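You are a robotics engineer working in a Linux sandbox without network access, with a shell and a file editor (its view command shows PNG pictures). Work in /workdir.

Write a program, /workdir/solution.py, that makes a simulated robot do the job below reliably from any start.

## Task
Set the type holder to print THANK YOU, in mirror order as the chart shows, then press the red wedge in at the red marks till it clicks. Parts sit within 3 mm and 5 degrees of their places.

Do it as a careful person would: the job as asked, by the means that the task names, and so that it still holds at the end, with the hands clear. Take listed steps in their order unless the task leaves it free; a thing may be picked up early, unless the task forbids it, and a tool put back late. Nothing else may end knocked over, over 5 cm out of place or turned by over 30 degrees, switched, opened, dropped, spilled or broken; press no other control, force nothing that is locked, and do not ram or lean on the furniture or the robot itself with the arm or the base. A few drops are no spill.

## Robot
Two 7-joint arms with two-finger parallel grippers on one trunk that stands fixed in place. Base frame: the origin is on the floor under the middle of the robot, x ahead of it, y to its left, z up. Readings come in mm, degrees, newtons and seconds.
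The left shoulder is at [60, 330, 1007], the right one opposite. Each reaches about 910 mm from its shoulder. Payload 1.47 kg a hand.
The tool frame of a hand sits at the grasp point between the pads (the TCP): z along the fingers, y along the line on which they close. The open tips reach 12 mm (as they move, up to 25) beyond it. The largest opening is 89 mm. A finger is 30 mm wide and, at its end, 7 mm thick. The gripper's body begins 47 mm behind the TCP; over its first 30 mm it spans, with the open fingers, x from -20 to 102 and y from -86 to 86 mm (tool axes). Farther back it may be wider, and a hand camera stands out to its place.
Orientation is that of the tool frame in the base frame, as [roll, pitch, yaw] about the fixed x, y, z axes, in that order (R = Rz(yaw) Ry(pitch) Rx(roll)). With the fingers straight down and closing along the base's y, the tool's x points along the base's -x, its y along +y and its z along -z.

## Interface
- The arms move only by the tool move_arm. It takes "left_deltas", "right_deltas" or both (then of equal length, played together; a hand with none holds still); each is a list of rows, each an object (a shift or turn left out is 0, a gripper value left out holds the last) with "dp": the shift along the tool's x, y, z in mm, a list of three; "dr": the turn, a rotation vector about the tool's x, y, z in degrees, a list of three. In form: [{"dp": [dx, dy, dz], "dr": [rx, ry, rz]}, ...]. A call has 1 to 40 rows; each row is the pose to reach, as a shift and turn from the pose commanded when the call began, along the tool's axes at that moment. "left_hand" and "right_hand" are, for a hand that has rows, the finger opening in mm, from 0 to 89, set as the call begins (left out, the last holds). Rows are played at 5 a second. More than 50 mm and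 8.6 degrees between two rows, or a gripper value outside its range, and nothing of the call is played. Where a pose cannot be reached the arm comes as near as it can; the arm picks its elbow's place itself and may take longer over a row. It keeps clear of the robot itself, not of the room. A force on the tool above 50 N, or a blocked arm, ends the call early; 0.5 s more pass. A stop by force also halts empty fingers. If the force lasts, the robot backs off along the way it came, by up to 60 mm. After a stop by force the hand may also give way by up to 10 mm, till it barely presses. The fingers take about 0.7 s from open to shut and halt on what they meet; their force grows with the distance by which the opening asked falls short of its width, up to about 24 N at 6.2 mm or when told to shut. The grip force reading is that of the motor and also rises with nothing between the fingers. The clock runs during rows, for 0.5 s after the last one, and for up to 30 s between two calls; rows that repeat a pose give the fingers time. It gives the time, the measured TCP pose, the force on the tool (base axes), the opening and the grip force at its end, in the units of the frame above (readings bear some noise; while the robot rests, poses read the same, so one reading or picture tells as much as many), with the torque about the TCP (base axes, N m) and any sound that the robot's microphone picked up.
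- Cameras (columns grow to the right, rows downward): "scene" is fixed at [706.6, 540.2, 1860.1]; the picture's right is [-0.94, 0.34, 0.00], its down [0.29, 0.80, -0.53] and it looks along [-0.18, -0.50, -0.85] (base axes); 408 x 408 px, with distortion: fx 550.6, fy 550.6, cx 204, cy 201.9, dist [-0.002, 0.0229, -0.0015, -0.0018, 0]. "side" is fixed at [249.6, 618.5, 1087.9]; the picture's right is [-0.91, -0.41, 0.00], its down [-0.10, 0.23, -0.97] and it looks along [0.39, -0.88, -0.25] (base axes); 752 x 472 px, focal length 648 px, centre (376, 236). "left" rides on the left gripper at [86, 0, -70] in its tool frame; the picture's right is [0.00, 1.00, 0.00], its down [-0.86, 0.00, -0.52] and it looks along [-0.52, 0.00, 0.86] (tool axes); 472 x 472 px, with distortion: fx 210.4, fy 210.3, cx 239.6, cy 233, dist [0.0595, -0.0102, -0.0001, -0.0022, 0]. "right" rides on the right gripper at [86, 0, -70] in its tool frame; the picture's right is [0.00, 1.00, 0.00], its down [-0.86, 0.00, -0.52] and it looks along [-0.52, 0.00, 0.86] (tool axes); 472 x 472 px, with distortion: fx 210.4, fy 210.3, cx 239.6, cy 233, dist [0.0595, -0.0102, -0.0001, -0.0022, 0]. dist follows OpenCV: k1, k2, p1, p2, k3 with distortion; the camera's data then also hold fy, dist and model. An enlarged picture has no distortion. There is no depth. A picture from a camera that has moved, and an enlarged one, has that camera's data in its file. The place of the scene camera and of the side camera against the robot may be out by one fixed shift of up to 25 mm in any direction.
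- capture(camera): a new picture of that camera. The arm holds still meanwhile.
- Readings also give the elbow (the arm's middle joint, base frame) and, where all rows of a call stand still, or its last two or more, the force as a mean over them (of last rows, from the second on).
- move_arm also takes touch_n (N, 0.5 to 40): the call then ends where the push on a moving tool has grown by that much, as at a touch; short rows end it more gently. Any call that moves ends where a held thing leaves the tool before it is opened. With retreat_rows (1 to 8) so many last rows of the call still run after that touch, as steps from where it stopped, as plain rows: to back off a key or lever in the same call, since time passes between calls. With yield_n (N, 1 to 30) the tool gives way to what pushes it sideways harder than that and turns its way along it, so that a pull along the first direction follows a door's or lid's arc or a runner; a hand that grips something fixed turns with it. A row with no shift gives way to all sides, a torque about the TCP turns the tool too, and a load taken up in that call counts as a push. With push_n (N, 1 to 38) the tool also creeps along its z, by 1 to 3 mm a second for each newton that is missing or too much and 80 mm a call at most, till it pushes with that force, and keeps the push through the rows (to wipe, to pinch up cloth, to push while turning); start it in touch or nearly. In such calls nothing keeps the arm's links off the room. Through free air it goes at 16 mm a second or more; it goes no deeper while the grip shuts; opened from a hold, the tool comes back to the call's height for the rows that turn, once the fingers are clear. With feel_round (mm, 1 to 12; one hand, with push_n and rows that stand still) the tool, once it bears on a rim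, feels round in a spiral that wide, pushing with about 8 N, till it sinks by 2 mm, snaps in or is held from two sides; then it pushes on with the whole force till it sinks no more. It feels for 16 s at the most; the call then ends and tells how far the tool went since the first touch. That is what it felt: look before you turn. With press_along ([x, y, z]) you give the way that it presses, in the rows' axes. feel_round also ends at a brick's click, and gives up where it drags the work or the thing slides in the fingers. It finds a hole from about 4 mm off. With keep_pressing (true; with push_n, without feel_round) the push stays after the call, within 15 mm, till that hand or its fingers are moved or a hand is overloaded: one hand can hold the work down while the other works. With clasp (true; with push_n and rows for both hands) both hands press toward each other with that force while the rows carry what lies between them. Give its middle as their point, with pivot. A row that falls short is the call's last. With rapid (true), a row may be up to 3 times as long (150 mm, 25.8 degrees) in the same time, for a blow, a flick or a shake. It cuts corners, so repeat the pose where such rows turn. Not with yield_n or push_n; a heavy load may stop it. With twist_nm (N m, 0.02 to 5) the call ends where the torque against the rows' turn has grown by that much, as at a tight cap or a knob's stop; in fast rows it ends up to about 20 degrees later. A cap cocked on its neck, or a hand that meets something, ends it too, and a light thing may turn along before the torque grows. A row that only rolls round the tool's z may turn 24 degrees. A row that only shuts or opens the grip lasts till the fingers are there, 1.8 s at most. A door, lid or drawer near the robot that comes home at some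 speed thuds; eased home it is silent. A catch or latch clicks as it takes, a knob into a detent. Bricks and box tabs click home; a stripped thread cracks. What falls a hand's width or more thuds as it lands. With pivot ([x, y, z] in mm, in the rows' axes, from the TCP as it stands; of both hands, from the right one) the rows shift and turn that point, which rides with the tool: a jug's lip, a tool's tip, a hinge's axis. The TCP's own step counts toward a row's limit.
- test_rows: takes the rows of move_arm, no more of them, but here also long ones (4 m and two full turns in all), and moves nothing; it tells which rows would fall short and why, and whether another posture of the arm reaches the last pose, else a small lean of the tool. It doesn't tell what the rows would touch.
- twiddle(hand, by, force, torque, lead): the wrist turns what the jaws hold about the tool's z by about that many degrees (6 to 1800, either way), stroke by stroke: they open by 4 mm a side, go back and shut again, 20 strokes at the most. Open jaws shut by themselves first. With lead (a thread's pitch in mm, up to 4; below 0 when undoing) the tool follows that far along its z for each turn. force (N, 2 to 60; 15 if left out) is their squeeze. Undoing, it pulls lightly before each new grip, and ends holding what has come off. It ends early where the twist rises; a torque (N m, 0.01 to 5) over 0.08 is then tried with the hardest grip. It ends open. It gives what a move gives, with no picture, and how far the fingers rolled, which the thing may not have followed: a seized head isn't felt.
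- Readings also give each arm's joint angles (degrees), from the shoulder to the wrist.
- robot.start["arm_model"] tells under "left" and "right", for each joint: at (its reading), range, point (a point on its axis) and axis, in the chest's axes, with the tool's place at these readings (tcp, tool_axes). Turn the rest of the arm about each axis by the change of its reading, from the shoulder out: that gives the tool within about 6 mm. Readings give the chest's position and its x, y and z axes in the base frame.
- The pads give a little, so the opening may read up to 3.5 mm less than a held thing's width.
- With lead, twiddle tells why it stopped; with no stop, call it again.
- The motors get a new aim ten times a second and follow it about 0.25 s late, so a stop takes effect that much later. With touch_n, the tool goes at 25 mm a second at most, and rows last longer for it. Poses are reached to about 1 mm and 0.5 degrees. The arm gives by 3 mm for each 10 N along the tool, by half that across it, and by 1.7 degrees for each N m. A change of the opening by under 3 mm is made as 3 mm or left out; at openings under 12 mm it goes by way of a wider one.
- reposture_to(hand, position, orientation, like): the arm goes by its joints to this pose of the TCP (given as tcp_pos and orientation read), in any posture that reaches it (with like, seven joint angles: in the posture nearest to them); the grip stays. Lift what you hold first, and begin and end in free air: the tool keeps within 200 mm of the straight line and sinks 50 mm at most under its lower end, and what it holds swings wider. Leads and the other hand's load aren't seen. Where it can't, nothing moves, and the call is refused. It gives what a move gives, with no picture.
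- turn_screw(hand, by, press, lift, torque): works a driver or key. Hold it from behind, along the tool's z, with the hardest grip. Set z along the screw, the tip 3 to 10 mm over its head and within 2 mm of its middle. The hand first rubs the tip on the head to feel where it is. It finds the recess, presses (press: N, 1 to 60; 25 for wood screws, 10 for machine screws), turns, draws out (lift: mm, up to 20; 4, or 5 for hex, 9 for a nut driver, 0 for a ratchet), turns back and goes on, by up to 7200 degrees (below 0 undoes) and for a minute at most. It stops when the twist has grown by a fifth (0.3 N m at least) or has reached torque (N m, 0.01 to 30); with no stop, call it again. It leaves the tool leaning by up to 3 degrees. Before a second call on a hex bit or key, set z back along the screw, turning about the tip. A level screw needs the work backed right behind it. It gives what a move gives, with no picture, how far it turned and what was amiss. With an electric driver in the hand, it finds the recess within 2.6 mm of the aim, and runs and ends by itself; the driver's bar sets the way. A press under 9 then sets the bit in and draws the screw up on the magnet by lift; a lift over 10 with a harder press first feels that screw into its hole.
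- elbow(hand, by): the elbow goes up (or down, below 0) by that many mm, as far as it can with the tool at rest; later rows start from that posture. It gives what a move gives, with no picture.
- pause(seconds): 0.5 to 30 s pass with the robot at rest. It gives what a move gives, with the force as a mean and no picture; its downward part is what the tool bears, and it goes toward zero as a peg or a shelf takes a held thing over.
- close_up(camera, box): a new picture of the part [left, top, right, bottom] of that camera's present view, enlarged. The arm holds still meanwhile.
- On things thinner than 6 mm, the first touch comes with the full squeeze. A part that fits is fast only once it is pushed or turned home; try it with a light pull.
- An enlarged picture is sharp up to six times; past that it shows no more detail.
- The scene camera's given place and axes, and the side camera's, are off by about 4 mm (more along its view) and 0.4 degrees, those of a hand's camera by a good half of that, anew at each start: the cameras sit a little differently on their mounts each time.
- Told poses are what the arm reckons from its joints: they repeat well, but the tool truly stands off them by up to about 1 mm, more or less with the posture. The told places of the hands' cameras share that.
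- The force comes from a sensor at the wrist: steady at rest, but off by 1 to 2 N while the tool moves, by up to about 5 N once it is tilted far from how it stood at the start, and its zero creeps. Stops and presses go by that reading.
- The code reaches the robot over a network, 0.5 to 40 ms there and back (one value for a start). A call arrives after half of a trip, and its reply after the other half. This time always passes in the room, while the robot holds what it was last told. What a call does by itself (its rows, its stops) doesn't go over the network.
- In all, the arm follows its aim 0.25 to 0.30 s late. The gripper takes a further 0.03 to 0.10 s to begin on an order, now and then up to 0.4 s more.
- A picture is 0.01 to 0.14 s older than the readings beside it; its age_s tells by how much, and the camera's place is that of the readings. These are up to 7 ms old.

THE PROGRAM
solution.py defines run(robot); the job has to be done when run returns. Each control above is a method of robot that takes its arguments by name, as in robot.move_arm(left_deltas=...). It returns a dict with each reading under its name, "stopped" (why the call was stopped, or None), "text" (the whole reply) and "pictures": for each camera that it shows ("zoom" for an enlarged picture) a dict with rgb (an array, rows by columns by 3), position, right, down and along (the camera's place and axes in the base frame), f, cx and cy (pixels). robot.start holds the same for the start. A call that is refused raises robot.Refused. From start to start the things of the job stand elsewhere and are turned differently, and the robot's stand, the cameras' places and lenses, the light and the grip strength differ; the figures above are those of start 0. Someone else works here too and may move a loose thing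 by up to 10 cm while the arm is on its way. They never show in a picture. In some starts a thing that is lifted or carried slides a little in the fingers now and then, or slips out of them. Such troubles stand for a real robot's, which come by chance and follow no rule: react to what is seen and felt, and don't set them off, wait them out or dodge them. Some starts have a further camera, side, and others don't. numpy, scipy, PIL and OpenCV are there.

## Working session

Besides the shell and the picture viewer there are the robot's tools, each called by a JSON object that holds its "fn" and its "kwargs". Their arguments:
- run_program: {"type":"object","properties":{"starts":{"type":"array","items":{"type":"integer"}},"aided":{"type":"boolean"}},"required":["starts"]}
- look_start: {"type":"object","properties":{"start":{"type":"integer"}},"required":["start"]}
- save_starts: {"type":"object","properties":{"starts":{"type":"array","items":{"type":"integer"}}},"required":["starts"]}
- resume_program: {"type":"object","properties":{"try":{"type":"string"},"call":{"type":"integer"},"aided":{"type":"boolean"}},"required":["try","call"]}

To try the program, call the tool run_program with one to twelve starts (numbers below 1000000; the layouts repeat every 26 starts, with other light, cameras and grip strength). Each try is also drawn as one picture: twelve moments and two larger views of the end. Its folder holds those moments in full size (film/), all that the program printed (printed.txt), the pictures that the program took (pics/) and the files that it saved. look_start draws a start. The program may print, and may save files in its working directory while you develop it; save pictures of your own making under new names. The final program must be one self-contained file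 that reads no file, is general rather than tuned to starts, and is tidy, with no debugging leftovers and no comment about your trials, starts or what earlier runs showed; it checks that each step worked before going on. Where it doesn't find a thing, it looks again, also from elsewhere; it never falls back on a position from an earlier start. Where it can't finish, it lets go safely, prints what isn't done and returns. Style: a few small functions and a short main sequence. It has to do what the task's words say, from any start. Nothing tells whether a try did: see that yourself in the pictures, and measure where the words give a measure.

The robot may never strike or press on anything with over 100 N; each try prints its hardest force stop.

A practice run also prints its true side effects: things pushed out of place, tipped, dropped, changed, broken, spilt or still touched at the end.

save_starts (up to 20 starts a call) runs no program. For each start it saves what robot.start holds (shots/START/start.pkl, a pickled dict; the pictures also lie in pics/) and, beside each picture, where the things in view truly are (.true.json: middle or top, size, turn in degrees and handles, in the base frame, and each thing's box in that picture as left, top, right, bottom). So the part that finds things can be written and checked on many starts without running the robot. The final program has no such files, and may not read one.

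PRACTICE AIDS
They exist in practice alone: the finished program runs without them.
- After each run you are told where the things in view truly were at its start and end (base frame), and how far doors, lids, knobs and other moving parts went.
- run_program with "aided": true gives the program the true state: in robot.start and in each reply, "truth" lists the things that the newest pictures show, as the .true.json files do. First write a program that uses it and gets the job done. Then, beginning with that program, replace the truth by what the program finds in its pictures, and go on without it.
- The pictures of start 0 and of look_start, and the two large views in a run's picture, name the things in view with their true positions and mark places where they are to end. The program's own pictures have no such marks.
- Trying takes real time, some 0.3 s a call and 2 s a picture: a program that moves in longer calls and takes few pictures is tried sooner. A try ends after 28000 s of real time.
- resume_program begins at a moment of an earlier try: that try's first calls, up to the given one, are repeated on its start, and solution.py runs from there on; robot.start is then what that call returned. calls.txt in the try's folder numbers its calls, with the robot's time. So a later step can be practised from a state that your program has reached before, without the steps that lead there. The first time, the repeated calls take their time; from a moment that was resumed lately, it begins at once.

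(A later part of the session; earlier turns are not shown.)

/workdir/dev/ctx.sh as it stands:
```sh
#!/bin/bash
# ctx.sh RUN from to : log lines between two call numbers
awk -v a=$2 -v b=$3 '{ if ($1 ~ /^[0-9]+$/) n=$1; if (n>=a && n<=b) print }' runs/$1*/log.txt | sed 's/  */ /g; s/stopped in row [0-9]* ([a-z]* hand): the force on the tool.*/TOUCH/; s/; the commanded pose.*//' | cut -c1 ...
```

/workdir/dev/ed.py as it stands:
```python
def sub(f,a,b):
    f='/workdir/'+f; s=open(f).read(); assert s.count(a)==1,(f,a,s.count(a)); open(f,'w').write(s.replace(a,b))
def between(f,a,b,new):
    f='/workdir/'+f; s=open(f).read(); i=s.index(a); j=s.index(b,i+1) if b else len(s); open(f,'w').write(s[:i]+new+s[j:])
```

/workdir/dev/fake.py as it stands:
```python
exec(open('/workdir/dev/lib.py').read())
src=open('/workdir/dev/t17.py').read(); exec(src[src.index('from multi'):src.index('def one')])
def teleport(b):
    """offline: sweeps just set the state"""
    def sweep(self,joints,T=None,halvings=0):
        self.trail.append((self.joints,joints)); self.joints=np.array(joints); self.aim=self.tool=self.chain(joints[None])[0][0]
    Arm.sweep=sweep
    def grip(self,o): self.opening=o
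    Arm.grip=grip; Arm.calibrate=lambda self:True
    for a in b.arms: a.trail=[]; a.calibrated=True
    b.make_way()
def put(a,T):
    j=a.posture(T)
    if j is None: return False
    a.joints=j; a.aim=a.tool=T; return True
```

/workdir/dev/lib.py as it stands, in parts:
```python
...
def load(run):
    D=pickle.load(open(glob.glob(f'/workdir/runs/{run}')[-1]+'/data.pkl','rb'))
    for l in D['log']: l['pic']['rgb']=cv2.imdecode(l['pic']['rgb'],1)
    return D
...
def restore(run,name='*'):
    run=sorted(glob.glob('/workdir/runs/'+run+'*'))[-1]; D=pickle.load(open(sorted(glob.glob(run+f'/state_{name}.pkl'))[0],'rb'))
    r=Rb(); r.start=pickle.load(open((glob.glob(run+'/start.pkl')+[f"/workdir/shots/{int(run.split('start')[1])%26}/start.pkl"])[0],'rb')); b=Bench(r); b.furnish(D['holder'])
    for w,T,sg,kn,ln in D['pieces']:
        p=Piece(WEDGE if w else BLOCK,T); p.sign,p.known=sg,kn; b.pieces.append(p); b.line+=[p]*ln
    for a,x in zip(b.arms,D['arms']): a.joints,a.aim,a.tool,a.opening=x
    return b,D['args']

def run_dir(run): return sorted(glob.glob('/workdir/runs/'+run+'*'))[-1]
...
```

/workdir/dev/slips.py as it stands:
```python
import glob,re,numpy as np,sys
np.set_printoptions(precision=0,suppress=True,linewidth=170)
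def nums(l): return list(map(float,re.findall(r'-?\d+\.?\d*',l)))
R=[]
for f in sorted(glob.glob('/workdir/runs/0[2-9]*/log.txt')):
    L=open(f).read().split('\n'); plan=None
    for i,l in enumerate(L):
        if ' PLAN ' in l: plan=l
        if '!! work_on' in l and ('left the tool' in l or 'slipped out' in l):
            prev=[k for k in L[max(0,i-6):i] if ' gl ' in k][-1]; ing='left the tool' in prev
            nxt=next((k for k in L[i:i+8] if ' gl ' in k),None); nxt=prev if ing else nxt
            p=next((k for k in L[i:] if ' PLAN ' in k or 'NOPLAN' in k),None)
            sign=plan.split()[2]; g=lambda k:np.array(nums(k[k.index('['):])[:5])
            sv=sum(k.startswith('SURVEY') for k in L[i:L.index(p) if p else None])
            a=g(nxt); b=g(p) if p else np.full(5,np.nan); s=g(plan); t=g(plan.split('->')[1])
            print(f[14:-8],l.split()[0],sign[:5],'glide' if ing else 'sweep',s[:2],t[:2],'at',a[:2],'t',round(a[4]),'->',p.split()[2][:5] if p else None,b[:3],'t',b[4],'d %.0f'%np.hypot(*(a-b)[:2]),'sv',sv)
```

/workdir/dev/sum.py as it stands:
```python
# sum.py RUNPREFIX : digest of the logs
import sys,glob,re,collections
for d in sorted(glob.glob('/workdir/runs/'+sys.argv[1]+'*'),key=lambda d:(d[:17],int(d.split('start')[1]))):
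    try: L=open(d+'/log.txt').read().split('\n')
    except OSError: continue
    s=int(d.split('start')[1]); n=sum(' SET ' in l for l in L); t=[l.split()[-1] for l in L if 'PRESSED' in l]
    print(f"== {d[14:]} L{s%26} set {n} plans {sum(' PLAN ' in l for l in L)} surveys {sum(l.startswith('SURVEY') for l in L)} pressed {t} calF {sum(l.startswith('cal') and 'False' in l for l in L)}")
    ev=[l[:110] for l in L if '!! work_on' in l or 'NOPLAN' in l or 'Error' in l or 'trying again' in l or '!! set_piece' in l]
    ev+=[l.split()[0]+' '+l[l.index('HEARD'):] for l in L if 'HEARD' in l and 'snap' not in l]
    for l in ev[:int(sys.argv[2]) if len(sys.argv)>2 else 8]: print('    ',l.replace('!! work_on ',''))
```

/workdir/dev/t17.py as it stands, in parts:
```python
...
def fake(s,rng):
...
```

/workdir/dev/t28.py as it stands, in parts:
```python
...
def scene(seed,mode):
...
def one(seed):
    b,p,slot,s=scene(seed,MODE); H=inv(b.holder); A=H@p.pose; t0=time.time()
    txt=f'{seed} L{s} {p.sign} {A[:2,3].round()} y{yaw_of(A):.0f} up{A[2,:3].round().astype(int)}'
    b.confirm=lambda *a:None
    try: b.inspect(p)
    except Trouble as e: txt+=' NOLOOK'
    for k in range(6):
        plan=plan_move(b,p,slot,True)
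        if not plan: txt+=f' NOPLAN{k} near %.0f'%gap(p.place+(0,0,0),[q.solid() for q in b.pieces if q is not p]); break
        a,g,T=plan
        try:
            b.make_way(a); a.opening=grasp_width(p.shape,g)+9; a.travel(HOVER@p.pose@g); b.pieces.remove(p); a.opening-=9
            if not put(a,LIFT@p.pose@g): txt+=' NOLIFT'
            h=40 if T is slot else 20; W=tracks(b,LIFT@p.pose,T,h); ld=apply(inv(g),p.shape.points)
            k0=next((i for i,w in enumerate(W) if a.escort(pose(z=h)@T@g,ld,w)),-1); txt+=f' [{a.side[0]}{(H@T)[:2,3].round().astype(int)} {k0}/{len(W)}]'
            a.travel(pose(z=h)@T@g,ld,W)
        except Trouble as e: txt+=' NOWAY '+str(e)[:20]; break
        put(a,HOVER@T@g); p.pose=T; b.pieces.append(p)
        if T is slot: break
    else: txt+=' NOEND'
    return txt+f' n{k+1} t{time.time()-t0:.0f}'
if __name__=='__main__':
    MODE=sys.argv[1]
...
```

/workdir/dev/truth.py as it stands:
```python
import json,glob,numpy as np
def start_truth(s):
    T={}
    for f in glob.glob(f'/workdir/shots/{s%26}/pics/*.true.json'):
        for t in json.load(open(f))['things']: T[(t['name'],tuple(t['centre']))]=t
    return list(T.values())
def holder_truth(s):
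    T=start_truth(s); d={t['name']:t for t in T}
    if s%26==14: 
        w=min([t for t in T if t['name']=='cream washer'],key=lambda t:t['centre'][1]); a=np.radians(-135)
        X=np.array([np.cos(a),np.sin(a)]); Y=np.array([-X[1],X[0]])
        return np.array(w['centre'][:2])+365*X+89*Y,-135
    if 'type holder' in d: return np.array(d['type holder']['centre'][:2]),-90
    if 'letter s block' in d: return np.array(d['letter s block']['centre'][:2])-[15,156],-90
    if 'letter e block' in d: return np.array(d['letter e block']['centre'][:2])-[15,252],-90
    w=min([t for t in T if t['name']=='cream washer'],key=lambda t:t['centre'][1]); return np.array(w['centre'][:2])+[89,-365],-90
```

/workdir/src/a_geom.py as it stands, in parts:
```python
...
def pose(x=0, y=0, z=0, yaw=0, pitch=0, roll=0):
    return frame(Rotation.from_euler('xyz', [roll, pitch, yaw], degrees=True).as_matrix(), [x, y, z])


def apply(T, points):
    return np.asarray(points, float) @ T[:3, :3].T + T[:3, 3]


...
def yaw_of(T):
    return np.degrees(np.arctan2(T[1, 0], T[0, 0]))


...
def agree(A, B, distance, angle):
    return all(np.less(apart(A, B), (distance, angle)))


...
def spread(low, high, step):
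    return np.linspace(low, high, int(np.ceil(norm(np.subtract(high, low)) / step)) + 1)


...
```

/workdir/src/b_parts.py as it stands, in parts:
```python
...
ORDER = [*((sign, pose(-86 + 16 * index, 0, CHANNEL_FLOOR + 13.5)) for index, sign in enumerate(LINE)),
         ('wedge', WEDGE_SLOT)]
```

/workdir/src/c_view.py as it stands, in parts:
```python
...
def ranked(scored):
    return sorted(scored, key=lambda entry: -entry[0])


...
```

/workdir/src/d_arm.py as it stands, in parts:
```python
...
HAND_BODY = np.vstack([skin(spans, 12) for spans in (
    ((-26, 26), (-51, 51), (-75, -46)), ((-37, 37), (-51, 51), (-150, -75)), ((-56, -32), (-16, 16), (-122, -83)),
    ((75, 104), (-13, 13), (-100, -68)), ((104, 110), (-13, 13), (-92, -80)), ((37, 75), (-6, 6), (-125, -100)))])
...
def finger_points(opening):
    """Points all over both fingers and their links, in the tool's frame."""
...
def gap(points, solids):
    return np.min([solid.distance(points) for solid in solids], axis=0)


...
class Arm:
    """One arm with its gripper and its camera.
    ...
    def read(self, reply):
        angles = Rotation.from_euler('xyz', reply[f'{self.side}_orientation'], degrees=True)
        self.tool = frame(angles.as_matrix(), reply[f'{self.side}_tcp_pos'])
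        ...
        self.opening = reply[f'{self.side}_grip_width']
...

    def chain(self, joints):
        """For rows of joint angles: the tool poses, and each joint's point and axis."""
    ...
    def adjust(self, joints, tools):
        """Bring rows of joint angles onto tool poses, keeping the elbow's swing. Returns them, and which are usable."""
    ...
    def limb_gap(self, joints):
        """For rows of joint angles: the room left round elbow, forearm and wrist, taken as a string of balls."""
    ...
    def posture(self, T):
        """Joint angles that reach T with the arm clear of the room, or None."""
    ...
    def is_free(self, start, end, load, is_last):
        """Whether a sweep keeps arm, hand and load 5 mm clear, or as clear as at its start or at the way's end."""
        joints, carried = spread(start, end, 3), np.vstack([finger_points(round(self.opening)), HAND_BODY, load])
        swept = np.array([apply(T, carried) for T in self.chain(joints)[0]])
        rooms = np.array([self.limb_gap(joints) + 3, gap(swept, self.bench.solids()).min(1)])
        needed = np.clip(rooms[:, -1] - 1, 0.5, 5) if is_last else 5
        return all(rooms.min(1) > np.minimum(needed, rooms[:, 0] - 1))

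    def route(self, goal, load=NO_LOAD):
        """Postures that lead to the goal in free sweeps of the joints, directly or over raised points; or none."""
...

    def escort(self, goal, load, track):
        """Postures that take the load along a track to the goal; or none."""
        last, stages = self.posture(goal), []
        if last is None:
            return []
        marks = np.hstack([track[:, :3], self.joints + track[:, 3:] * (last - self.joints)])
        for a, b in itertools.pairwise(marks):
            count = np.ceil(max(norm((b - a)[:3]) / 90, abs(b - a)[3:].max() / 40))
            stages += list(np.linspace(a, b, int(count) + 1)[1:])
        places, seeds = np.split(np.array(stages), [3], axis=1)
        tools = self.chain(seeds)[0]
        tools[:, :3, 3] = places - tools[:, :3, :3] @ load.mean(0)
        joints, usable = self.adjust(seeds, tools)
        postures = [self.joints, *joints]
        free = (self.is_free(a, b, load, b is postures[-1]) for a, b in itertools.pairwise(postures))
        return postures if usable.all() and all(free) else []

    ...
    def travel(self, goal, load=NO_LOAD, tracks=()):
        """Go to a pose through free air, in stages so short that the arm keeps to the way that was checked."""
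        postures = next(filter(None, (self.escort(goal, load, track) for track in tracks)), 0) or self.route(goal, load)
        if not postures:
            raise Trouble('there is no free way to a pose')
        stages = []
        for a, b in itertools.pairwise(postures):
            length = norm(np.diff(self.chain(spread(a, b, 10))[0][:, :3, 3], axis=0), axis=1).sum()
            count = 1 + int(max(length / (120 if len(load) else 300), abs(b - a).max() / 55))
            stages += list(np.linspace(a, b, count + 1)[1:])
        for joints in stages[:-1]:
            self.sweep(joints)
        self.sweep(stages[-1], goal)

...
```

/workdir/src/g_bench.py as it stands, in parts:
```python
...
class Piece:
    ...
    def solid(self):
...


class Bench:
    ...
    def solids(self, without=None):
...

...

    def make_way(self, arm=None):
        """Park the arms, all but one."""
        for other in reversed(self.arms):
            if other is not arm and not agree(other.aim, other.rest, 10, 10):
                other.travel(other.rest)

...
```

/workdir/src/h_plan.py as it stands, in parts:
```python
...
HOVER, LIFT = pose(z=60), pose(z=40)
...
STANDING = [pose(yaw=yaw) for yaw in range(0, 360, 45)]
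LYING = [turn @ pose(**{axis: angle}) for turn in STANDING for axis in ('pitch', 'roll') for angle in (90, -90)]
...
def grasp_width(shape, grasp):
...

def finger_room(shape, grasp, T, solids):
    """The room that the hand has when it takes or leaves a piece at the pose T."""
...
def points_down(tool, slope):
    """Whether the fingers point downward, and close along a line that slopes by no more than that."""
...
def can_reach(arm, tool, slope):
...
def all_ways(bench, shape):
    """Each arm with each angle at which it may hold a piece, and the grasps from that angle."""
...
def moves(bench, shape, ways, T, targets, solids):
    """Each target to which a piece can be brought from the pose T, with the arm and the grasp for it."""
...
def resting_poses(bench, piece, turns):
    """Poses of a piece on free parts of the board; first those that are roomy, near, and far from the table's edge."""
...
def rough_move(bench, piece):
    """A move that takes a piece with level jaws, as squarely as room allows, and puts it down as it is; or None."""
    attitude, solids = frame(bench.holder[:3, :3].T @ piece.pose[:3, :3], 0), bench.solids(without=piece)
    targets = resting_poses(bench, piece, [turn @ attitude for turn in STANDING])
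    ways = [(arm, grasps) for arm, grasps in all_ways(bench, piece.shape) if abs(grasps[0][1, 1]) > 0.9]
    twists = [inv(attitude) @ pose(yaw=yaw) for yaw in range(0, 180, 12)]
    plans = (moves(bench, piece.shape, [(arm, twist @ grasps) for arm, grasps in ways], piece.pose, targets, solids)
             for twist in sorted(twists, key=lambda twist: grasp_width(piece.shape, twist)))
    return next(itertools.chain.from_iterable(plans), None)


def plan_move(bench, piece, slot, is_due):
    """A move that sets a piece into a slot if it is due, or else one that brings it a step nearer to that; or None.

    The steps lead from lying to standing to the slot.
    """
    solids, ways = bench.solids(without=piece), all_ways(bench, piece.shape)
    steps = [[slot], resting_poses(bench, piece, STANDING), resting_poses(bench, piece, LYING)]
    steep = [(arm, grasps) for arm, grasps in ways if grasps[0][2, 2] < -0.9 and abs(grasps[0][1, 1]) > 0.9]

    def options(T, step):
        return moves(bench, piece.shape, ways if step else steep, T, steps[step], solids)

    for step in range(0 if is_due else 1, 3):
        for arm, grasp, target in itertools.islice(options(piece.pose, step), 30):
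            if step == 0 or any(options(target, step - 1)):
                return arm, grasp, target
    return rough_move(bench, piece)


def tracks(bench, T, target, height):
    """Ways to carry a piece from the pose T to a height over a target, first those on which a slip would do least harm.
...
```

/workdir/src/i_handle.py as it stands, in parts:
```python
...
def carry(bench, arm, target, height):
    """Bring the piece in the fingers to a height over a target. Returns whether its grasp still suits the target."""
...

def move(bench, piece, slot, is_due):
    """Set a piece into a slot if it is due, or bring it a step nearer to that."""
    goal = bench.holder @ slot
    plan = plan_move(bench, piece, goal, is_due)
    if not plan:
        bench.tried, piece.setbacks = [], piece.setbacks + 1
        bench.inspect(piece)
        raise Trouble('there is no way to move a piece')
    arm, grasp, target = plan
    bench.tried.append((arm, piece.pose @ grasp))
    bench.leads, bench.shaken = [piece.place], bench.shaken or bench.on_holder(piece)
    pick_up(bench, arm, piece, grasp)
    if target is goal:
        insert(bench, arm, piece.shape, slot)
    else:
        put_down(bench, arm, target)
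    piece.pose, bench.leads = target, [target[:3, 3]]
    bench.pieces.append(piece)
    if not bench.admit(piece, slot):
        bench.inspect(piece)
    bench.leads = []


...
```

```bash
cd /workdir && cp -r src /tmp/src_041 && python3 dev/sum.py 041 12; python3 dev/slips.py | grep 041; wc -l solution.py; tail -3 solution.py
```

```text
== 041_start333 L21 set 12 plans 19 surveys 1 pressed ['938.9'] calF 0
== 041_start334 L22 set 12 plans 15 surveys 1 pressed ['782.7'] calF 0
     402 a piece is not where it was
== 041_start335 L23 set 12 plans 17 surveys 1 pressed ['846.4'] calF 3
== 041_start336 L24 set 12 plans 17 surveys 1 pressed ['890.4'] calF 0
     396 the fingers have no room
== 041_start337 L25 set 12 plans 14 surveys 1 pressed ['736.9'] calF 0
== 041_start338 L0 set 12 plans 25 surveys 1 pressed ['1158.1'] calF 2
     113 a piece is not well in the fingers
     199 stopped (right hand): the held thing left the tool; the commanded pose is now the measured one
     282 stopped (right hand): the held thing left the tool; the commanded pose is now the measured one
     548 stopped (right hand): the held thing left the tool; the commanded pose is now the measured one
     636 stopped (right hand): the held thing left the tool; the commanded pose is now the measured one
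== 041_start339 L1 set 12 plans 16 surveys 1 pressed ['827.7'] calF 0
== 041_start340 L2 set 12 plans 20 surveys 1 pressed ['1022.0'] calF 3
     317 a piece has slid in the fingers
     383 the fingers have no room
     417 a piece is not where it was
     538 stopped (right hand): the held thing left the tool; the commanded pose is now the measured one
== 041_start341 L3 set 12 plans 19 surveys 1 pressed ['947.0'] calF 0
     483 a piece is not where it was
== 041_start342 L4 set 12 plans 19 surveys 1 pressed ['951.8'] calF 0
     560 stopped in row 10 (right hand): the force on the tool changed by as much as was asked; the comm
== 041_start343 L5 set 12 plans 19 surveys 1 pressed ['966.3'] calF 0
== 041_start344 L6 set 12 plans 20 surveys 1 pressed ['1013.3'] calF 0
041_start338 199 Y sweep [-182. -104.] [-38.  -0.] at [-29. -48.] t 0 -> Y [-42. -46. -11.] t 0.0 d 14 sv 0
041_start338 282 heart sweep [302. -24.] [-22.   0.] at [23. -5.] t 16 -> None [37. -2.  5.] t 65.7 d 15 sv 0
041_start338 548 None sweep [ 282. -105.] [240.  20.] at [  -1. -132.] t 0 -> None [ -42. -120.  -25.] t 90.0 d 42 sv 0
041_start338 636 None sweep [-222.  -93.] [160.  20.] at [ -5. -64.] t 46 -> None [  82. -121.  -25.] t 90.0 d 104 sv 0
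041_start340 538 T sweep [ -33. -110.] [58.  0.] at [ 40. -31.] t 0 -> T [ 15. -47. -11.] t 0.0 d 30 sv 0
1385 solution.py
    try: _run(robot)
    except Exception: L(traceback.format_exc()); __import__('builtins').print(traceback.format_exc()[-300:])
    pickle.dump(rec,open('rec.pkl','wb')); pickle.dump(sw,open('sweeps.pkl','wb'))
```

```bash
cd /workdir && cat > dev/sw.py <<'EOF'
# sw.py RUN a b : the sweeps between two calls, in the holder's frame
exec(open('/workdir/dev/lib.py').read())
b,_=restore(sys.argv[1]); H=inv(b.holder)
for s in pickle.load(open(run_dir(sys.argv[1])+'/sweeps.pkl','rb')):
    if int(sys.argv[2])<=s[0]<=int(sys.argv[3]):
        a=b.arms[s[1]=='left']; T=H@a.chain(np.array([s[4]]))[0][0]; print(s[0],s[1][0],np.round(s[4]).astype(int),apply(T,(0,0,22)).round().astype(int),T[:3,2].round(1),(s[6] or '')[:40])
EOF
bash dev/ctx.sh 039_start330 0 0 >/dev/null; bash dev/ctx.sh 041_start338 530 549 | grep -E "PLAN|!!"; python3 dev/sw.py 041_start338 540 549; bash dev/ctx.sh 041_start338 615 637 | grep -E "PLAN|!!"; python3 dev/sw.py 041_start338 626 637; echo; bash dev/ctx.sh 041_start342 552 561 | cut -c1-110; echo; bash dev/ctx.sh 041_start340 313 318 | cut -c1-110
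```

```text
530 PLAN None [ 281.6 -105.1 -25.2] y-84.1 t90.0 -> [240. 20. -10.6] y-0.0 t0.0 right grasp [-21.1 0. 18.2] [ 0.6 0. -0.8]
548 !! travel stopped (right hand): the held thing left the tool
548 !! work_on stopped (right hand): the held thing left the tool
543 r [ 29   9 -31 138 123  43   3] [145 -24 101] [-0.5  0.7 -0.4] 
544 r [ 32  10 -27 126  93  52 -14] [ 12 -30 156] [-0.8  0.4 -0.5] 
545 r [ 30  12 -17 114  62  60 -30] [-66 -81 179] [-0.7  0.  -0.7] 
546 r [ 30  12  -9 102  31  68 -45] [ -73 -112  191] [-0.4 -0.1 -0.9] 
547 r [ 31  14  -2  90   1  77 -62] [-40 -91 232] [-0. -0. -1.] 
548 r [ 26  18   0  90  -6  74 -32] [  0 -62 197] [ 0.1  0.  -1. ] stopped (right hand): the held thing lef
549 r [ 28  11  -1 101  -2  69  -3] [ -2 -96 187] [ 0.  0. -1.] 
622 PLAN None [-222.3 -92.7 -22.1] y-0.2 t90.0 -> [160. 20. -10.6] y90.0 t0.0 right grasp [ 0. 18.1 17.8] [ 0. -0.6 -0.8]
636 !! travel stopped (right hand): the held thing left the tool
636 !! work_on stopped (right hand): the held thing left the tool
633 r [ 50  40   0  99 -91  39 -53] [-224  -46   23] [ 0.   0.8 -0.6] 
634 r [ 49  36  -1 105 -80  48 -11] [-141  -48   24] [ 0.2  0.8 -0.6] 
635 r [ 46  34  -1 107 -69  54  28] [-65 -51  24] [ 0.4  0.6 -0.6] 
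636 r [ 40  32   0 108 -58  58  64] [  7 -54  22] [ 0.6  0.5 -0.7] stopped (right hand): the held thing lef

552 gl r [ 73.6 -105.4 69.9] y90.2 t25.0d e [-0. 0.3 -0.1] F [ 0.3 -0. -0.6] w 30.8 
555 tr r [ 58.4 -95.3 59.2] y-77.3 t55.2d [ 18 10 2 139 -165 24 -10] 
556 gl r [ 58.6 -95.4 59.1] y-77.6 t55.2d e [ 0.3 -0.2 -0.1] F [ 0.7 0.2 -0.5] w 30.8 
557 fit W 1.01 [ 51.6 -70.3 -18. ] y-77.3 t90.0
559 gl r [ 57.3 -94.5 30.9] y-77.1 t55.1d e [ 0.3 -0.3 -0.3] F [ 0.6 -0. -0.2] w 30.8 
560 gl r [ 57.4 -94.4 -0.8] y-77.1 t55.0d e [ 0.4 -0.2 -0. ] F [ 0.4 -0.2 -0.1] w 30.8 4 TOUCH
560 !! work_on TOUCH
>> wedge: TOUCH
561 gl r [ 57.3 -94.2 70.4] y-77.1 t55.1d e [-0.1 0.2 0.4] F [ 0.7 -0. -0.4] w 30.8 

315 tr r [ 2.7 0.1 67.5] y-0.0 t0.1d [ 21 35 0 90 0 55 111] 
316 gl r [ 2.8 0.2 67.5] y0.1 t0.1d e [-0.4 0.2 0. ] F [ 0. -0.1 0. ] w 22.1 
317 grasp_seen 0.74 n 126 d [-1.5 -0.2 -0.8] [ 0. -11.6 -0. ]
317 !! work_on a piece has slid in the fingers
>> K: a piece has slid in the fingers
318 gl r [ 2.8 0.1 69.5] y0.1 t0.1d e [-0.4 0.1 -0.5] F [ 0.1 -0.1 -0.2] w 22.1 
```

```bash
cd /workdir && cat > dev/t53.py <<'EOF'
# tipping moves: risk that a slip ends on the floor
src=open('/workdir/dev/t28.py').read(); exec(src[:src.index('def one')])
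def glide_freely(*a,**k): pass
def grasp_seen(a,s,g): return g
def cases(seed):
    if seed<1000:
        for k in range(50):
            b,p,slot,s=scene(seed*50+k,'drop')
            if not p.upright: return b,p,slot
    b=fake(seed%26,np.random.default_rng(seed)); teleport(b); P=[p for p in b.pieces if not p.upright]
    p=P[(seed-1000)//26%len(P)]
    for sign,slot in ORDER:
        if sign==p.sign: return b,p,b.holder@slot
        for q in [q for q in b.pieces if q.sign==sign and q not in b.line and q is not p][:1]: q.pose=b.holder@slot; b.line.append(q)
def one(seed):
    b,p,slot=cases(seed); H=inv(b.holder); txt=f'{seed} {p.sign[:2]} {(H@p.pose)[:2,3].round().astype(int)}'; risk=0; t0=time.time(); T=None; secs=0
    for k in range(5):
        plan=plan_move(b,p,slot,True)
        if not plan: txt+=' NOPLAN'; break
        a,g,T=plan
        b.make_way(a); a.opening=grasp_width(p.shape,g); b.pieces.remove(p); put(a,LIFT@p.pose@g); a.load=p,g; a.trail=[]
        a.route=lambda *x,a=a:(used.append(1),Arm.route(a,*x))[1]; used=[]
        try: carry(b,a,T,40 if T is slot else 20)
        except Trouble as e: txt+=' NOWAY'; break
        del a.route; a.load=None; r=0
        for x,y in a.trail:
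            P=H@a.chain(np.linspace(x,y,12))[0]@inv(g); c=P[:,:3,3]; dt=0.8+max(norm(c[-1]-c[0])/150,abs(x-y).max()/45)
            tilt=np.degrees(np.arccos(abs(P[:,2,:3]).max(1).clip(0,1))); hgt=c[:,2]+15
            sg=6+0.15*hgt+(tilt/20).clip(0,1)*(16+0.1*hgt); r+=dt*np.mean(0.4*np.exp(-(c[:,1]+146).clip(0)/sg)); secs+=dt
        risk+=r; txt+=f" {a.side[0]}{(H@T)[:2,3].round().astype(int)}{'' if T[2,2]>.9 else '_'}{'R'*len(used)} {r:.2f}"
        put(a,HOVER@T@g); p.pose=T; b.pieces.append(p)
        if T is slot: break
    return txt+f' t{time.time()-t0:.0f}',risk,k+1,T is slot and 'NO' not in txt,secs
if __name__=='__main__':
    S=[*range(int(sys.argv[1])),*range(1000,1000+int(sys.argv[2]))]; R=list(Pool(2).imap(one,S))
    for r in sorted(R,key=lambda r:-r[1]-9*(not r[3]))[:8]: print(' '.join(r[0].split()))
    print('risk %.3f moves %.2f ok %d/%d routes %d secs %.1f'%(np.mean([r[1] for r in R]),np.mean([r[2] for r in R]),sum(r[3] for r in R),len(R),sum('R ' in r[0] for r in R),np.mean([r[4] for r in R])),'cpu max',max(int(r[0].split('t')[-1]) for r in R))
EOF
export OMP_NUM_THREADS=1; time python3 dev/t53.py 24 52
```

```text
21 Y [-69 -43] NOPLAN t98
1018 we [ 53 -70] r[160 20]R 1.93 r[88 0] 0.00 t5
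1041 we [ 145 -135] r[160 20]R 1.81 r[88 0] 0.00 t4
1049 we [ 124 -102] r[160 20]R 1.60 r[88 0] 0.00 t5
3 N [ 40 -44] r[160 20]_R 1.43 r[160 20] 0.01 r[10 0] 0.00 t8
1021 U [ 25 -105] r[210 -40]R 0.95 r[-70 0] 0.00 t7
1000 fl [306 -10] r[250 20]_ 0.01 r[240 -30]R 0.69 r[-86 0] 0.00 t17
1006 U [-305 -3] l[-220 -50]_ 0.00 l[-210 -50]R 0.59 r[-70 0] 0.00 t18
risk 0.199 moves 2.61 ok 75/76 routes 15 secs 19.5 cpu max 98
real	9m10.856s
user	17m54.270s
sys	0m1.234s
```

```bash
cd /workdir && export OMP_NUM_THREADS=1 && python3 - <<'EOF'
exec(open('/workdir/dev/ed.py').read())
between('src/h_plan.py',"    for step in range(0 if is_due else 1, 3):","    return rough_move",'''    def wrist_swing(plan):
        arm, grasp, target = plan
        first, last = (arm.posture(HOVER @ T @ grasp) for T in (piece.pose, target))
        return abs(last - first) @ (0, 0, 0.5, 0, 1, 0, 0.2) + 100 * (first[5] * last[5] < 0)

    for step in range(0 if is_due else 1, 3):
        plans = (plan for plan in itertools.islice(options(piece.pose, step), 30)
                 if step == 0 or any(options(plan[2], step - 1)))
        if plan := min(itertools.islice(plans, 6), key=wrist_swing, default=None):
            return plan
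''')
EOF
time timeout 1500 python3 dev/t53.py 24 52
```

```text
Still running in the background as job /tmp/bash_jobs.1000/99fc63fccf5c (pid 10438).
```

```bash
cat /tmp/bash_jobs.1000/99fc63fccf5c/stdout /tmp/bash_jobs.1000/99fc63fccf5c/stderr
```

```text
21 Y [-69 -43] NOPLAN t91
1049 we [ 124 -102] r[250 50]R 2.15 r[88 0] 0.00 t7
1041 we [ 145 -135] r[160 20]R 1.53 r[88 0] 0.00 t7
9 K [-151 -62] r[160 20]_ 0.01 r[160 20]R 0.98 r[-6 0] 0.00 t26
1022 U [-125 -104] l[-200 20]R 0.58 r[-70 0] 0.00 t9
8 O [ 39 -132] r[200 20] 0.37 r[-54 0] 0.00 t6
17 H [100 -45] r[160 20]_ 0.00 r[160 -40]R 0.30 r[42 0] 0.00 t23
1036 we [ 38 -110] r[160 20] 0.21 r[88 0] 0.00 t8
risk 0.125 moves 2.61 ok 75/76 routes 10 secs 19.8 cpu max 105

real	19m18.045s
user	37m25.138s
sys	0m1.305s
```

```bash
cd /workdir && export OMP_NUM_THREADS=1 && cat > dev/t54.py <<'EOF'
src=open('/workdir/dev/t53.py').read(); exec(src[:src.rindex('def one')])
b,p,slot=cases(int(sys.argv[1])); H=inv(b.holder)
a,g,T=plan_move(b,p,slot,True); a.opening=grasp_width(p.shape,g); b.pieces.remove(p); put(a,LIFT@p.pose@g); load=apply(inv(g),p.shape.points)
goal=pose(z=20)@T@g; last=a.posture(goal); print(a.joints.round(),last.round(),a.limb_gap(np.array([a.joints,last])))
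for track in tracks(b,LIFT@p.pose,T,20)[::4]:
    stages=[]; marks = np.hstack([track[:, :3], a.joints + track[:, 3:] * (last - a.joints)])
    for x, q in itertools.pairwise(marks):
        count = np.ceil(max(norm((q - x)[:3]) / 90, abs(q - x)[3:].max() / 40)); stages += list(np.linspace(x, q, int(count) + 1)[1:])
    places, seeds = np.split(np.array(stages), [3], axis=1)
    tools = a.chain(seeds)[0]; tools[:, :3, 3] = places - tools[:, :3, :3] @ load.mean(0)
    joints, usable = a.adjust(seeds, tools); print()
    for j0,j,u,pl in zip([a.joints,*joints],joints,usable,places):
        J=spread(j0,j,3); W=a.chain(J)[0]; S=b.solids()
        print(apply(H,pl).round().astype(int),j.round().astype(int),int(u),np.round([a.limb_gap(J).min()+3]+[min(gap(apply(t,x),S).min() for t in W) for x in (finger_points(round(a.opening)),HAND_BODY,load)]).astype(int))
EOF
for s in 1049 1041 1022; do python3 dev/t54.py $s; echo =====; done | sed 's/  */ /g'
```

```text
[ 7. 29. 0. 159. -9. -63. -2.] [ 11. 46. 0. 82. -38. 66. -59.] [35.71 61.08]

[166 -51 18] [ -4 29 0 151 -21 -55 0] 1 [ 3 33 66 31]
[208 -1 23] [-12 32 0 140 -32 -48 5] 1 [-24 38 67 36]
[250 50 28] [-18 37 0 126 -45 -42 14] 1 [-70 42 28 41]
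[250 50 8] [-18 40 0 126 -42 -44 12] 1 [-70 28 28 26]
[250 50 8] [ -18 39 0 98 -116 -25 66] 1 [-68 27 26 22]
[250 50 8] [ -2 28 0 114 11 17 -75] 1 [-51 28 26 19]
[250 50 8] [ 3 33 0 101 -25 38 -58] 1 [10 26 58 13]
[250 50 8] [ 11 46 0 81 -38 66 -59] 1 [26 20 26 13]

[155 -64 17] [ -7 17 0 145 -47 -23 2] 1 [ 1 33 67 30]
[187 -26 20] [ 5 16 0 132 5 12 -63] 1 [ 1 36 70 31]
[219 12 24] [ 6 26 0 110 -26 38 -54] 1 [27 41 70 27]
[250 50 28] [ 11 44 0 81 -38 67 -60] 1 [35 40 33 32]
[250 50 8] [ 11 46 0 81 -38 66 -59] 1 [64 25 26 21]
=====
[ 8. 69. -40. 51. 51. 124. -167.] [ -5. 33. 0. 107. 61. 30. 79.] [10.88 46.52]

[152 -58 20] [ -14 94 -40 -6 72 137 -141] 0 [-19 34 42 32]
[160 20 28] [ -14 92 -40 -6 74 137 -142] 0 [-19 46 57 43]
[160 20 8] [ -14 94 -40 -6 73 135 -142] 0 [-18 41 55 39]
[160 20 8] [ -12 91 -34 2 67 127 -112] 0 [-20 27 47 28]
[160 20 8] [-11 87 -29 10 63 114 -77] 0 [-35 21 49 19]
[160 20 8] [ -4 66 -23 49 56 93 -53] 1 [-39 21 49 18]
[160 20 8] [ -2 53 -17 73 55 75 -23] 1 [-27 22 51 17]
[160 20 8] [ -3 44 -11 88 56 60 10] 1 [-11 19 50 17]
[160 20 8] [-4 37 -6 99 58 45 44] 1 [ 0 19 49 17]
[160 20 8] [ -5 33 0 107 61 30 79] 1 [21 20 47 19]

[ 147 -113 15] [ 8 59 -34 66 50 110 -134] 1 [-1 31 42 30]
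[149 -91 17] [ 6 50 -29 78 50 96 -99] 1 [-7 30 59 29]
[151 -69 19] [ 3 44 -23 87 52 83 -64] 1 [-7 31 60 29]
[154 -46 22] [ 0 38 -17 94 54 70 -28] 1 [-5 34 59 29]
[156 -24 24] [ -2 34 -11 101 56 57 7] 1 [-5 35 57 30]
[158 -2 26] [ -4 32 -6 105 58 44 44] 1 [ 4 35 54 33]
[160 20 28] [ -5 30 0 108 58 31 82] 1 [23 38 54 37]
[160 20 8] [ -5 33 0 107 61 30 79] 1 [50 25 50 21]
=====
[ 26. 64. 0. 45. 15. 103. 25.] [ 4. 44. 0. 92. 67. 63. -130.] [119.12 30. ]

[-162 -42 22] [ 21 63 0 45 12 103 21] 0 [112 10 27 9]
[-200 20 29] [ 17 62 0 45 9 103 17] 0 [73 10 38 8]
[-200 20 9] [ 17 64 0 45 9 102 17] 0 [73 13 26 16]
[-200 20 9] [ 10 90 0 0 25 118 -11] 0 [ 6 9 23 11]
[-200 20 9] [ 6 81 0 22 38 103 -46] 0 [-17 9 27 11]
[-200 20 9] [ 4 56 0 69 50 79 -90] 1 [-27 13 28 13]
[-200 20 9] [ 4 45 0 92 67 63 -130] 1 [-30 13 28 13]

[-144 -73 18] [ 18 59 0 56 27 95 -15] 1 [78 15 27 28]
[-162 -42 22] [ 11 54 0 68 39 86 -54] 1 [39 6 31 4]
[-181 -11 26] [ 6 48 0 81 52 75 -92] 1 [-6 6 28 3]
[-200 20 29] [ 4 42 0 93 66 63 -128] 1 [-6 20 29 12]
[-200 20 9] [ 4 45 0 92 67 63 -130] 1 [33 13 28 17]
=====
```

```bash
cd /workdir && export OMP_NUM_THREADS=1 && python3 - <<'EOF'
exec(open('/workdir/dev/ed.py').read())
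between('src/h_plan.py',"    def wrist_swing(plan):","    return rough_move",'''    def detour(plan):
        arm, grasp, target = plan
        first, load = arm.posture(HOVER @ piece.pose @ grasp), apply(inv(grasp), piece.shape.points)
        escorts = (arm.escort(first, pose(z=20) @ target @ grasp, load, track)
                   for track in tracks(bench, LIFT @ piece.pose, target, 20))
        return next((index for index, postures in enumerate(escorts) if postures), np.inf)

    for step in range(0 if is_due else 1, 3):
        plans = (plan for plan in itertools.islice(options(piece.pose, step), 30)
                 if step == 0 or any(options(plan[2], step - 1)))
        if plans := list(itertools.islice(plans, 8)):
            return min(plans, key=detour) if step else plans[0]
''')
sub('src/d_arm.py','''    def escort(self, goal, load, track):
        """Postures that take the load along a track to the goal; or none."""''','''    def escort(self, first, goal, load, track):
        """Postures, from the first one on, that take the load along a track to the goal; or none."""''')
sub('src/d_arm.py','self.joints + track[:, 3:] * (last - self.joints)','first + track[:, 3:] * (last - first)')
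sub('src/d_arm.py','postures = [self.joints, *joints]','postures = [first, *joints]')
sub('src/d_arm.py','''        postures = next(filter(None, (self.escort(goal, load, track) for track in tracks)), 0) or self.route(goal, load)
''','''        escorts = (self.escort(self.joints, goal, load, track) for track in tracks)
        postures = next(filter(None, escorts), None) or self.route(goal, load)
''')
sub('src/d_arm.py','''        joints, carried = spread(start, end, 3), np.vstack([finger_points(round(self.opening)), HAND_BODY, load])
''','''        opening = np.ptp(load[:, 1]) if len(load) else self.opening
        joints, carried = spread(start, end, 3), np.vstack([finger_points(round(opening)), HAND_BODY, load])
''')
EOF
time timeout 3000 python3 dev/t53.py 24 52
```

```text
Still running in the background as job /tmp/bash_jobs.1000/4edcc25685a9 (pid 10787).
```

```bash
cat /tmp/bash_jobs.1000/4edcc25685a9/stdout /tmp/bash_jobs.1000/4edcc25685a9/stderr
```

```text
21 Y [-69 -43] NOPLAN t114
1041 we [ 145 -135] r[160 20] 0.50 r[88 0] 0.00 t9
1016 K [-117 -105] r[-150 -50] 0.22 r[-6 0] 0.00 t15
1007 we [ 229 -111] r[230 20] 0.21 r[88 0] 0.00 t10
11 T [ 38 -39] r[160 20]_ 0.01 r[210 20] 0.15 r[58 0] 0.00 t66
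2 U [-167 -109] r[180 20]_ 0.01 r[210 -30]R 0.14 r[-70 0] 0.00 t38
1022 U [-125 -104] l[-250 80] 0.13 l[-70 0] 0.00 t14
1002 N [-20 -98] r[160 20] 0.12 r[10 0] 0.00 t19
risk 0.045 moves 2.61 ok 75/76 routes 2 secs 22.6 cpu max 116

real	28m6.321s
user	53m20.449s
sys	0m2.397s
```

```bash
cd /workdir && export OMP_NUM_THREADS=1 && cat > dev/t55.py <<'EOF'
src=open('/workdir/dev/t53.py').read(); exec(src[:src.rindex('def one')])
b,p,slot=cases(int(sys.argv[1])); H=inv(b.holder); print((H@p.pose).round(2), b.holder[:3,3], len(b.line))
for q in b.pieces:
    if q is not p and norm(q.place-p.place)<75: print(q.sign,(H@q.pose)[:3,3].round(),round(yaw_of(H@q.pose)),q.upright, gap(apply(p.pose,p.shape.points),[q.solid()]).min().round(1))
solids=b.solids(without=p)
R=[(max(finger_room(p.shape,g,p.pose,solids) for g in G),can_reach(a,p.pose@G[0],.35),(H@p.pose@G[0])[:3,2],grasp_width(p.shape,G[0])) for a,G in all_ways(b,p.shape) if a is b.arms[0] and points_down(p.pose@G[0],.35)]
for r in ranked(R)[:5]: print(r)
EOF
python3 dev/t55.py 21
```

```text
[[ -0.    -1.    -0.07 -69.  ]
 [  0.    -0.07   1.   -43.32]
 [ -1.     0.     0.   -16.19]
 [  0.     0.     0.     1.  ]] [ 681. -155.  773.] 3
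flower [-86.   0.   4.] 0 True 18.3
U [-70.   0.   4.] 0 True 18.3
O [-54.   0.   4.] 0 True 18.3
K [-36. -54. -10.] -83 True 9.6
A [ -82. -101.  -20.] -58 True 23.8
(np.float64(-1.735710985976084), True, array([-0.,  0., -1.]), 22)
(np.float64(-1.735710985976084), True, array([-0.,  0., -1.]), 22)
(np.float64(-1.779396160133956), False, array([ 0.02, -0.34, -0.94]), 22)
(np.float64(-1.779396160133956), False, array([ 0.02, -0.34, -0.94]), 22)
(np.float64(-1.7851581783939707), False, array([ 0.04, -0.57, -0.82]), 22)
```

```bash
cd /workdir && export OMP_NUM_THREADS=1 && python3 - <<'EOF'
exec(open('/workdir/dev/ed.py').read())
between('src/i_handle.py','def move(bench','    if not plan:','''def move(bench, piece, slot, is_due):
    """Set a piece into a slot if it is due, or bring it a step nearer to that. If it is hemmed in, move a neighbour."""
    goal = bench.holder @ slot
    plan = plan_move(bench, piece, goal, is_due)
    for other in bench.neighbours(piece):
        if not plan and (plan := plan_move(bench, other, goal, False)):
            piece = other
''')
sub('src/g_bench.py','''    def make_way(self''','''    def neighbours(self, piece):
        """The loose pieces close to a piece, the nearest first, without the spare letters."""
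        others = [other for other in self.pieces if other is not piece and other not in self.line
                  and (other.sign in dict(ORDER) or not other.upright) and norm(other.place - piece.place) < 50]
        return sorted(others, key=lambda other: norm(other.place - piece.place))

    def make_way(self''')
EOF
cat > dev/t56.py <<'EOF'
# drops: does move() get the piece into its slot (hands faked)
src=open('/workdir/dev/t28.py').read(); exec(src[:src.index('def one')])
def one(seed):
    b,p,slot,s=scene(seed,MODE); H=inv(b.holder); A=H@p.pose; t0=time.time(); G=globals()
    out=[f'{seed} L{s} {p.sign} {A[:2,3].round()} y{yaw_of(A):.0f} up{A[2,:3].round().astype(int)}']
    def pick(b,a,q,g):
        b.make_way(a); a.opening=grasp_width(q.shape,g)+9; a.travel(HOVER@q.pose@g); b.pieces.remove(q); a.opening-=9; put(a,LIFT@q.pose@g); a.load=q,g; out.append(q.sign[:2])
    def down(b,a,T,h=20): carry(b,a,T,h); put(a,HOVER@T@a.load[1]); a.load=None
    G.update(pick_up=pick,put_down=down,insert=lambda b,a,sh,sl:down(b,a,b.holder@sl,40),glide_freely=lambda *a:0,grasp_seen=lambda a,s,g:g)
    b.confirm=lambda *a:None; b.holds=lambda *a:True
    for k in range(6):
        try: move(b,p,H@slot,True)
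        except Trouble as e: out.append('NO '+str(e)[:30]); break
        if p in b.line: break
    else: out.append('NOEND')
    return ' '.join(' '.join(out).split())+f' t{time.time()-t0:.0f}',p in b.line,any(x!=p.sign[:2] for x in out[1:])
if __name__=='__main__':
    MODE=sys.argv[1]; S=eval(sys.argv[2]); ok=0
    for r in Pool(2).imap(one,S):
        ok+=r[1]
        if r[2] or not r[1]: print(r[0],flush=True)
    print(ok,len(S))
EOF
time timeout 4000 python3 dev/t56.py drop "[1050,1051,1052,*range(60,180)]"
```

```text
1050 L10 Y [-69. -43.] y94 up[-1 0 0] K Y Y Y t135
64 L12 flower [238. -2.] y-160 up[ 0 0 -1] fl fl fl fl fl fl NOEND t442
Still running in the background as job /tmp/bash_jobs.1000/3e615dbdb632 (pid 11203).
```

```bash
cd /workdir && export OMP_NUM_THREADS=1 && cat > dev/t57.py <<'EOF'
src=open('/workdir/dev/t28.py').read(); exec(src[:src.index('def one')])
b,p,slot,s=scene(int(sys.argv[1]),'drop'); H=inv(b.holder); print(len(b.line),[(q.sign,(H@q.pose)[:2,3].round().astype(int).tolist()) for q in b.pieces if q not in b.line])
_r=rough_move
def rough_move(*a): print('rough'); return _r(*a)
for k in range(3):
    t0=time.time(); a,g,T=plan_move(b,p,slot,True); b.tried.append((a,p.pose@g))
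    print(a.side,(H@T)[:3,3].round(),(H@T)[2,:3].round(),round(yaw_of(H@T)),(H@p.pose@g)[:3,2].round(1),(H@T@g)[:3,2].round(1),round(time.time()-t0),flush=True); p.pose=T
    if T is slot: break
EOF
timeout 560 python3 dev/t57.py 64
```

```text
0 [('flower', [238, -2]), ('U', [-61, 50]), ('O', [77, -114]), ('Y', [-236, 69]), ('heart', [219, -101]), ('K', [55, 51]), ('N', [117, 57]), ('A', [-54, -103]), ('H', [332, 95]), ('T', [42, -66]), ('flower', [170, -98]), ('wedge', [127, -74]), ('S', [-156, 15]), ('R', [-156, 70]), ('E', [-252, 15])]
rough
right [230.  20. -10.] [ 0.  0. -1.] -160 [-0.  0. -1.] [-0.  0. -1.] 88
rough
right [230.  20. -10.] [ 0.  0. -1.] -160 [-0.  0. -1.] [-0.  0. -1.] 92
rough
right [230.  20. -10.] [ 0.  0. -1.] -160 [-0.1  0.3 -0.9] [-0.1  0.3 -0.9] 95
```

```bash
cd /workdir && export OMP_NUM_THREADS=1 && cat > dev/t58.py <<'EOF'
src=open('/workdir/dev/t28.py').read(); exec(src[:src.index('def one')])
b,p,slot,s=scene(int(sys.argv[1]),'drop'); H=inv(b.holder); solids=b.solids(without=p); ways=all_ways(b,p.shape)
for a,G in ways:
    if a is b.arms[0] and points_down(p.pose@G[0],.35) and can_reach(a,p.pose@G[0],.35): print((H@p.pose@G[0])[:3,2].round(1),grasp_width(p.shape,G[0]),round(max(finger_room(p.shape,g,p.pose,solids) for g in G),1),end=' | ')
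print(); t0=time.time(); S=resting_poses(b,p,STANDING)
for i,(a,g,T) in enumerate(itertools.islice(moves(b,p.shape,ways,p.pose,resting_poses(b,p,LYING),solids),4)):
    print((H@T)[:3,3].round(),(H@T)[2,:3].round(),(H@T)[:3,2].round(1),any(moves(b,p.shape,ways,T,S,solids)),round(time.time()-t0),flush=True)
EOF
timeout 500 python3 dev/t58.py 64 | sed 's/  */ /g'; cat /tmp/bash_jobs.1000/3e615dbdb632/stdout
```

```text
[-0.3 0.8 -0.6] 16 -1.9 | [-0.3 0.8 -0.6] 16 14.7 | [-0.2 0.5 -0.8] 16 17.3 | [-0.2 0.5 -0.8] 16 17.3 | [-0.1 0.3 -0.9] 16 18.9 | [-0.1 0.3 -0.9] 16 18.9 | [-0. 0. -1.] 16 20.6 | [-0. 0. -1.] 16 20.6 | [ 0.1 -0.3 -0.9] 16 18.9 | [ 0.1 -0.3 -0.9] 16 18.9 | [-0. 0. -1.] 22 20.5 | [-0. 0. -1.] 22 20.5 | [ 0.8 0.3 -0.6] 22 -8.5 | [ 0.8 0.3 -0.6] 22 13.0 | [ 0.5 0.2 -0.8] 22 12.4 | [ 0.5 0.2 -0.8] 22 17.2 | [ 0.3 0.1 -0.9] 22 18.9 | [ 0.3 0.1 -0.9] 22 18.9 | 
[230. 20. -13.] [ 0. -1. 0.] [0. 1. 0.] False 4
[230. 20. -16.] [1. 0. 0.] [ 1. -0. 0.] False 7
[230. 20. -16.] [1. 0. 0.] [0.7 0.7 0. ] False 8
[230. 20. -16.] [1. 0. 0.] [0. 1. 0.] False 10
1050 L10 Y [-69. -43.] y94 up[-1 0 0] K Y Y Y t135
64 L12 flower [238. -2.] y-160 up[ 0 0 -1] fl fl fl fl fl fl NOEND t442
```

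```bash
cd /workdir && python3 - <<'EOF'
exec(open('/workdir/dev/ed.py').read())
sub('src/h_plan.py','''                 if step == 0 or any(options(plan[2], step - 1)))''','''                 if step == 0 or is_face_down or any(options(plan[2], step - 1)))''')
sub('src/h_plan.py','''    solids, ways = bench.solids(without=piece), all_ways(bench, piece.shape)
''','''    solids, ways, is_face_down = bench.solids(without=piece), all_ways(bench, piece.shape), piece.pose[2, 2] < -0.9
''')
sub('src/h_plan.py','''    targets = resting_poses(bench, piece, [turn @ attitude for turn in STANDING])
''','''    targets = [T for T in resting_poses(bench, piece, [turn @ attitude for turn in STANDING])
               if not agree(T, piece.pose, 60, 20)]
''')
sub('src/h_plan.py','''    The steps lead from lying to standing to the slot.
''','''    The steps lead from lying to standing to the slot. Of several moves, the one with the safest way is taken.
''')
EOF
cat /tmp/bash_jobs.1000/3e615dbdb632/stdout
```

```text
1050 L10 Y [-69. -43.] y94 up[-1 0 0] K Y Y Y t135
64 L12 flower [238. -2.] y-160 up[ 0 0 -1] fl fl fl fl fl fl NOEND t442
```

```bash
cat /tmp/bash_jobs.1000/3e615dbdb632/stdout /tmp/bash_jobs.1000/3e615dbdb632/stderr
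```

```text
1050 L10 Y [-69. -43.] y94 up[-1 0 0] K Y Y Y t135
64 L12 flower [238. -2.] y-160 up[ 0 0 -1] fl fl fl fl fl fl NOEND t442
179 L23 wedge [155. 29.] y115 up[ 0 0 -1] we we we we we we NOEND t194
121 123

real	38m16.213s
user	68m41.585s
sys	0m2.197s
```

```bash
cd /workdir && export OMP_NUM_THREADS=1 && sed -i 's/if r\[2\] or not r\[1\]:/if r[2] or not r[1] or len(S)<10:/' dev/t56.py && time timeout 560 python3 dev/t56.py drop "[64,179]"
```

```text
64 L12 flower [238. -2.] y-160 up[ 0 0 -1] fl fl fl fl t46
179 L23 wedge [155. 29.] y115 up[ 0 0 -1] we we we we t68
2 2
real	1m9.034s
user	1m54.533s
sys	0m0.207s
```

```bash
cd /workdir && export OMP_NUM_THREADS=1 && cat dev/x_stress.py; awk 'length>120{print FILENAME": "FNR": "length}' src/*.py; bash dev/build.sh dev/x_log.py && python3 dev/smoke.py; cp -r src /tmp/src_042; sed -n '/^def plan_move/,/^def tracks/p' src/h_plan.py
```

```text
# ---- dev only: lets go of the load now and then, to exercise the recovery
def stress(L,S,hf):
    rng=np.random.default_rng(int(abs(S.get('seed',0))+Arm.__dict__.get('x',0)) or None); g=Arm.sweep
    def sweep(a,joints,*x):
        g(a,joints,*x)
        if a.load and a.opening>5 and rng.uniform()<0.11:
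            L(S['n'],'DROP',a.load[0].sign,hf(a.tool@inv(a.load[1]))); a.grip(a.opening+8); a.grip(0); raise Trouble('dropped on purpose')
    Arm.sweep=sweep
1405 solution.py
smoke ok
def plan_move(bench, piece, slot, is_due):
    """A move that sets a piece into a slot if it is due, or else one that brings it a step nearer to that; or None.

    The steps lead from lying to standing to the slot. Of several moves, the one with the safest way is taken.
    """
    solids, ways, is_face_down = bench.solids(without=piece), all_ways(bench, piece.shape), piece.pose[2, 2] < -0.9
    steps = [[slot], resting_poses(bench, piece, STANDING), resting_poses(bench, piece, LYING)]
    steep = [(arm, grasps) for arm, grasps in ways if grasps[0][2, 2] < -0.9 and abs(grasps[0][1, 1]) > 0.9]

    def options(T, step):
        return moves(bench, piece.shape, ways if step else steep, T, steps[step], solids)

    def detour(plan):
        arm, grasp, target = plan
        first, load = arm.posture(HOVER @ piece.pose @ grasp), apply(inv(grasp), piece.shape.points)
        escorts = (arm.escort(first, pose(z=20) @ target @ grasp, load, track)
                   for track in tracks(bench, LIFT @ piece.pose, target, 20))
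        return next((index for index, postures in enumerate(escorts) if postures), np.inf)

    for step in range(0 if is_due else 1, 3):
        plans = (plan for plan in itertools.islice(options(piece.pose, step), 30)
                 if step == 0 or is_face_down or any(options(plan[2], step - 1)))
        if plans := list(itertools.islice(plans, 8)):
            return min(plans, key=detour) if step else plans[0]
    return rough_move(bench, piece)


def tracks(bench, T, target, height):
```

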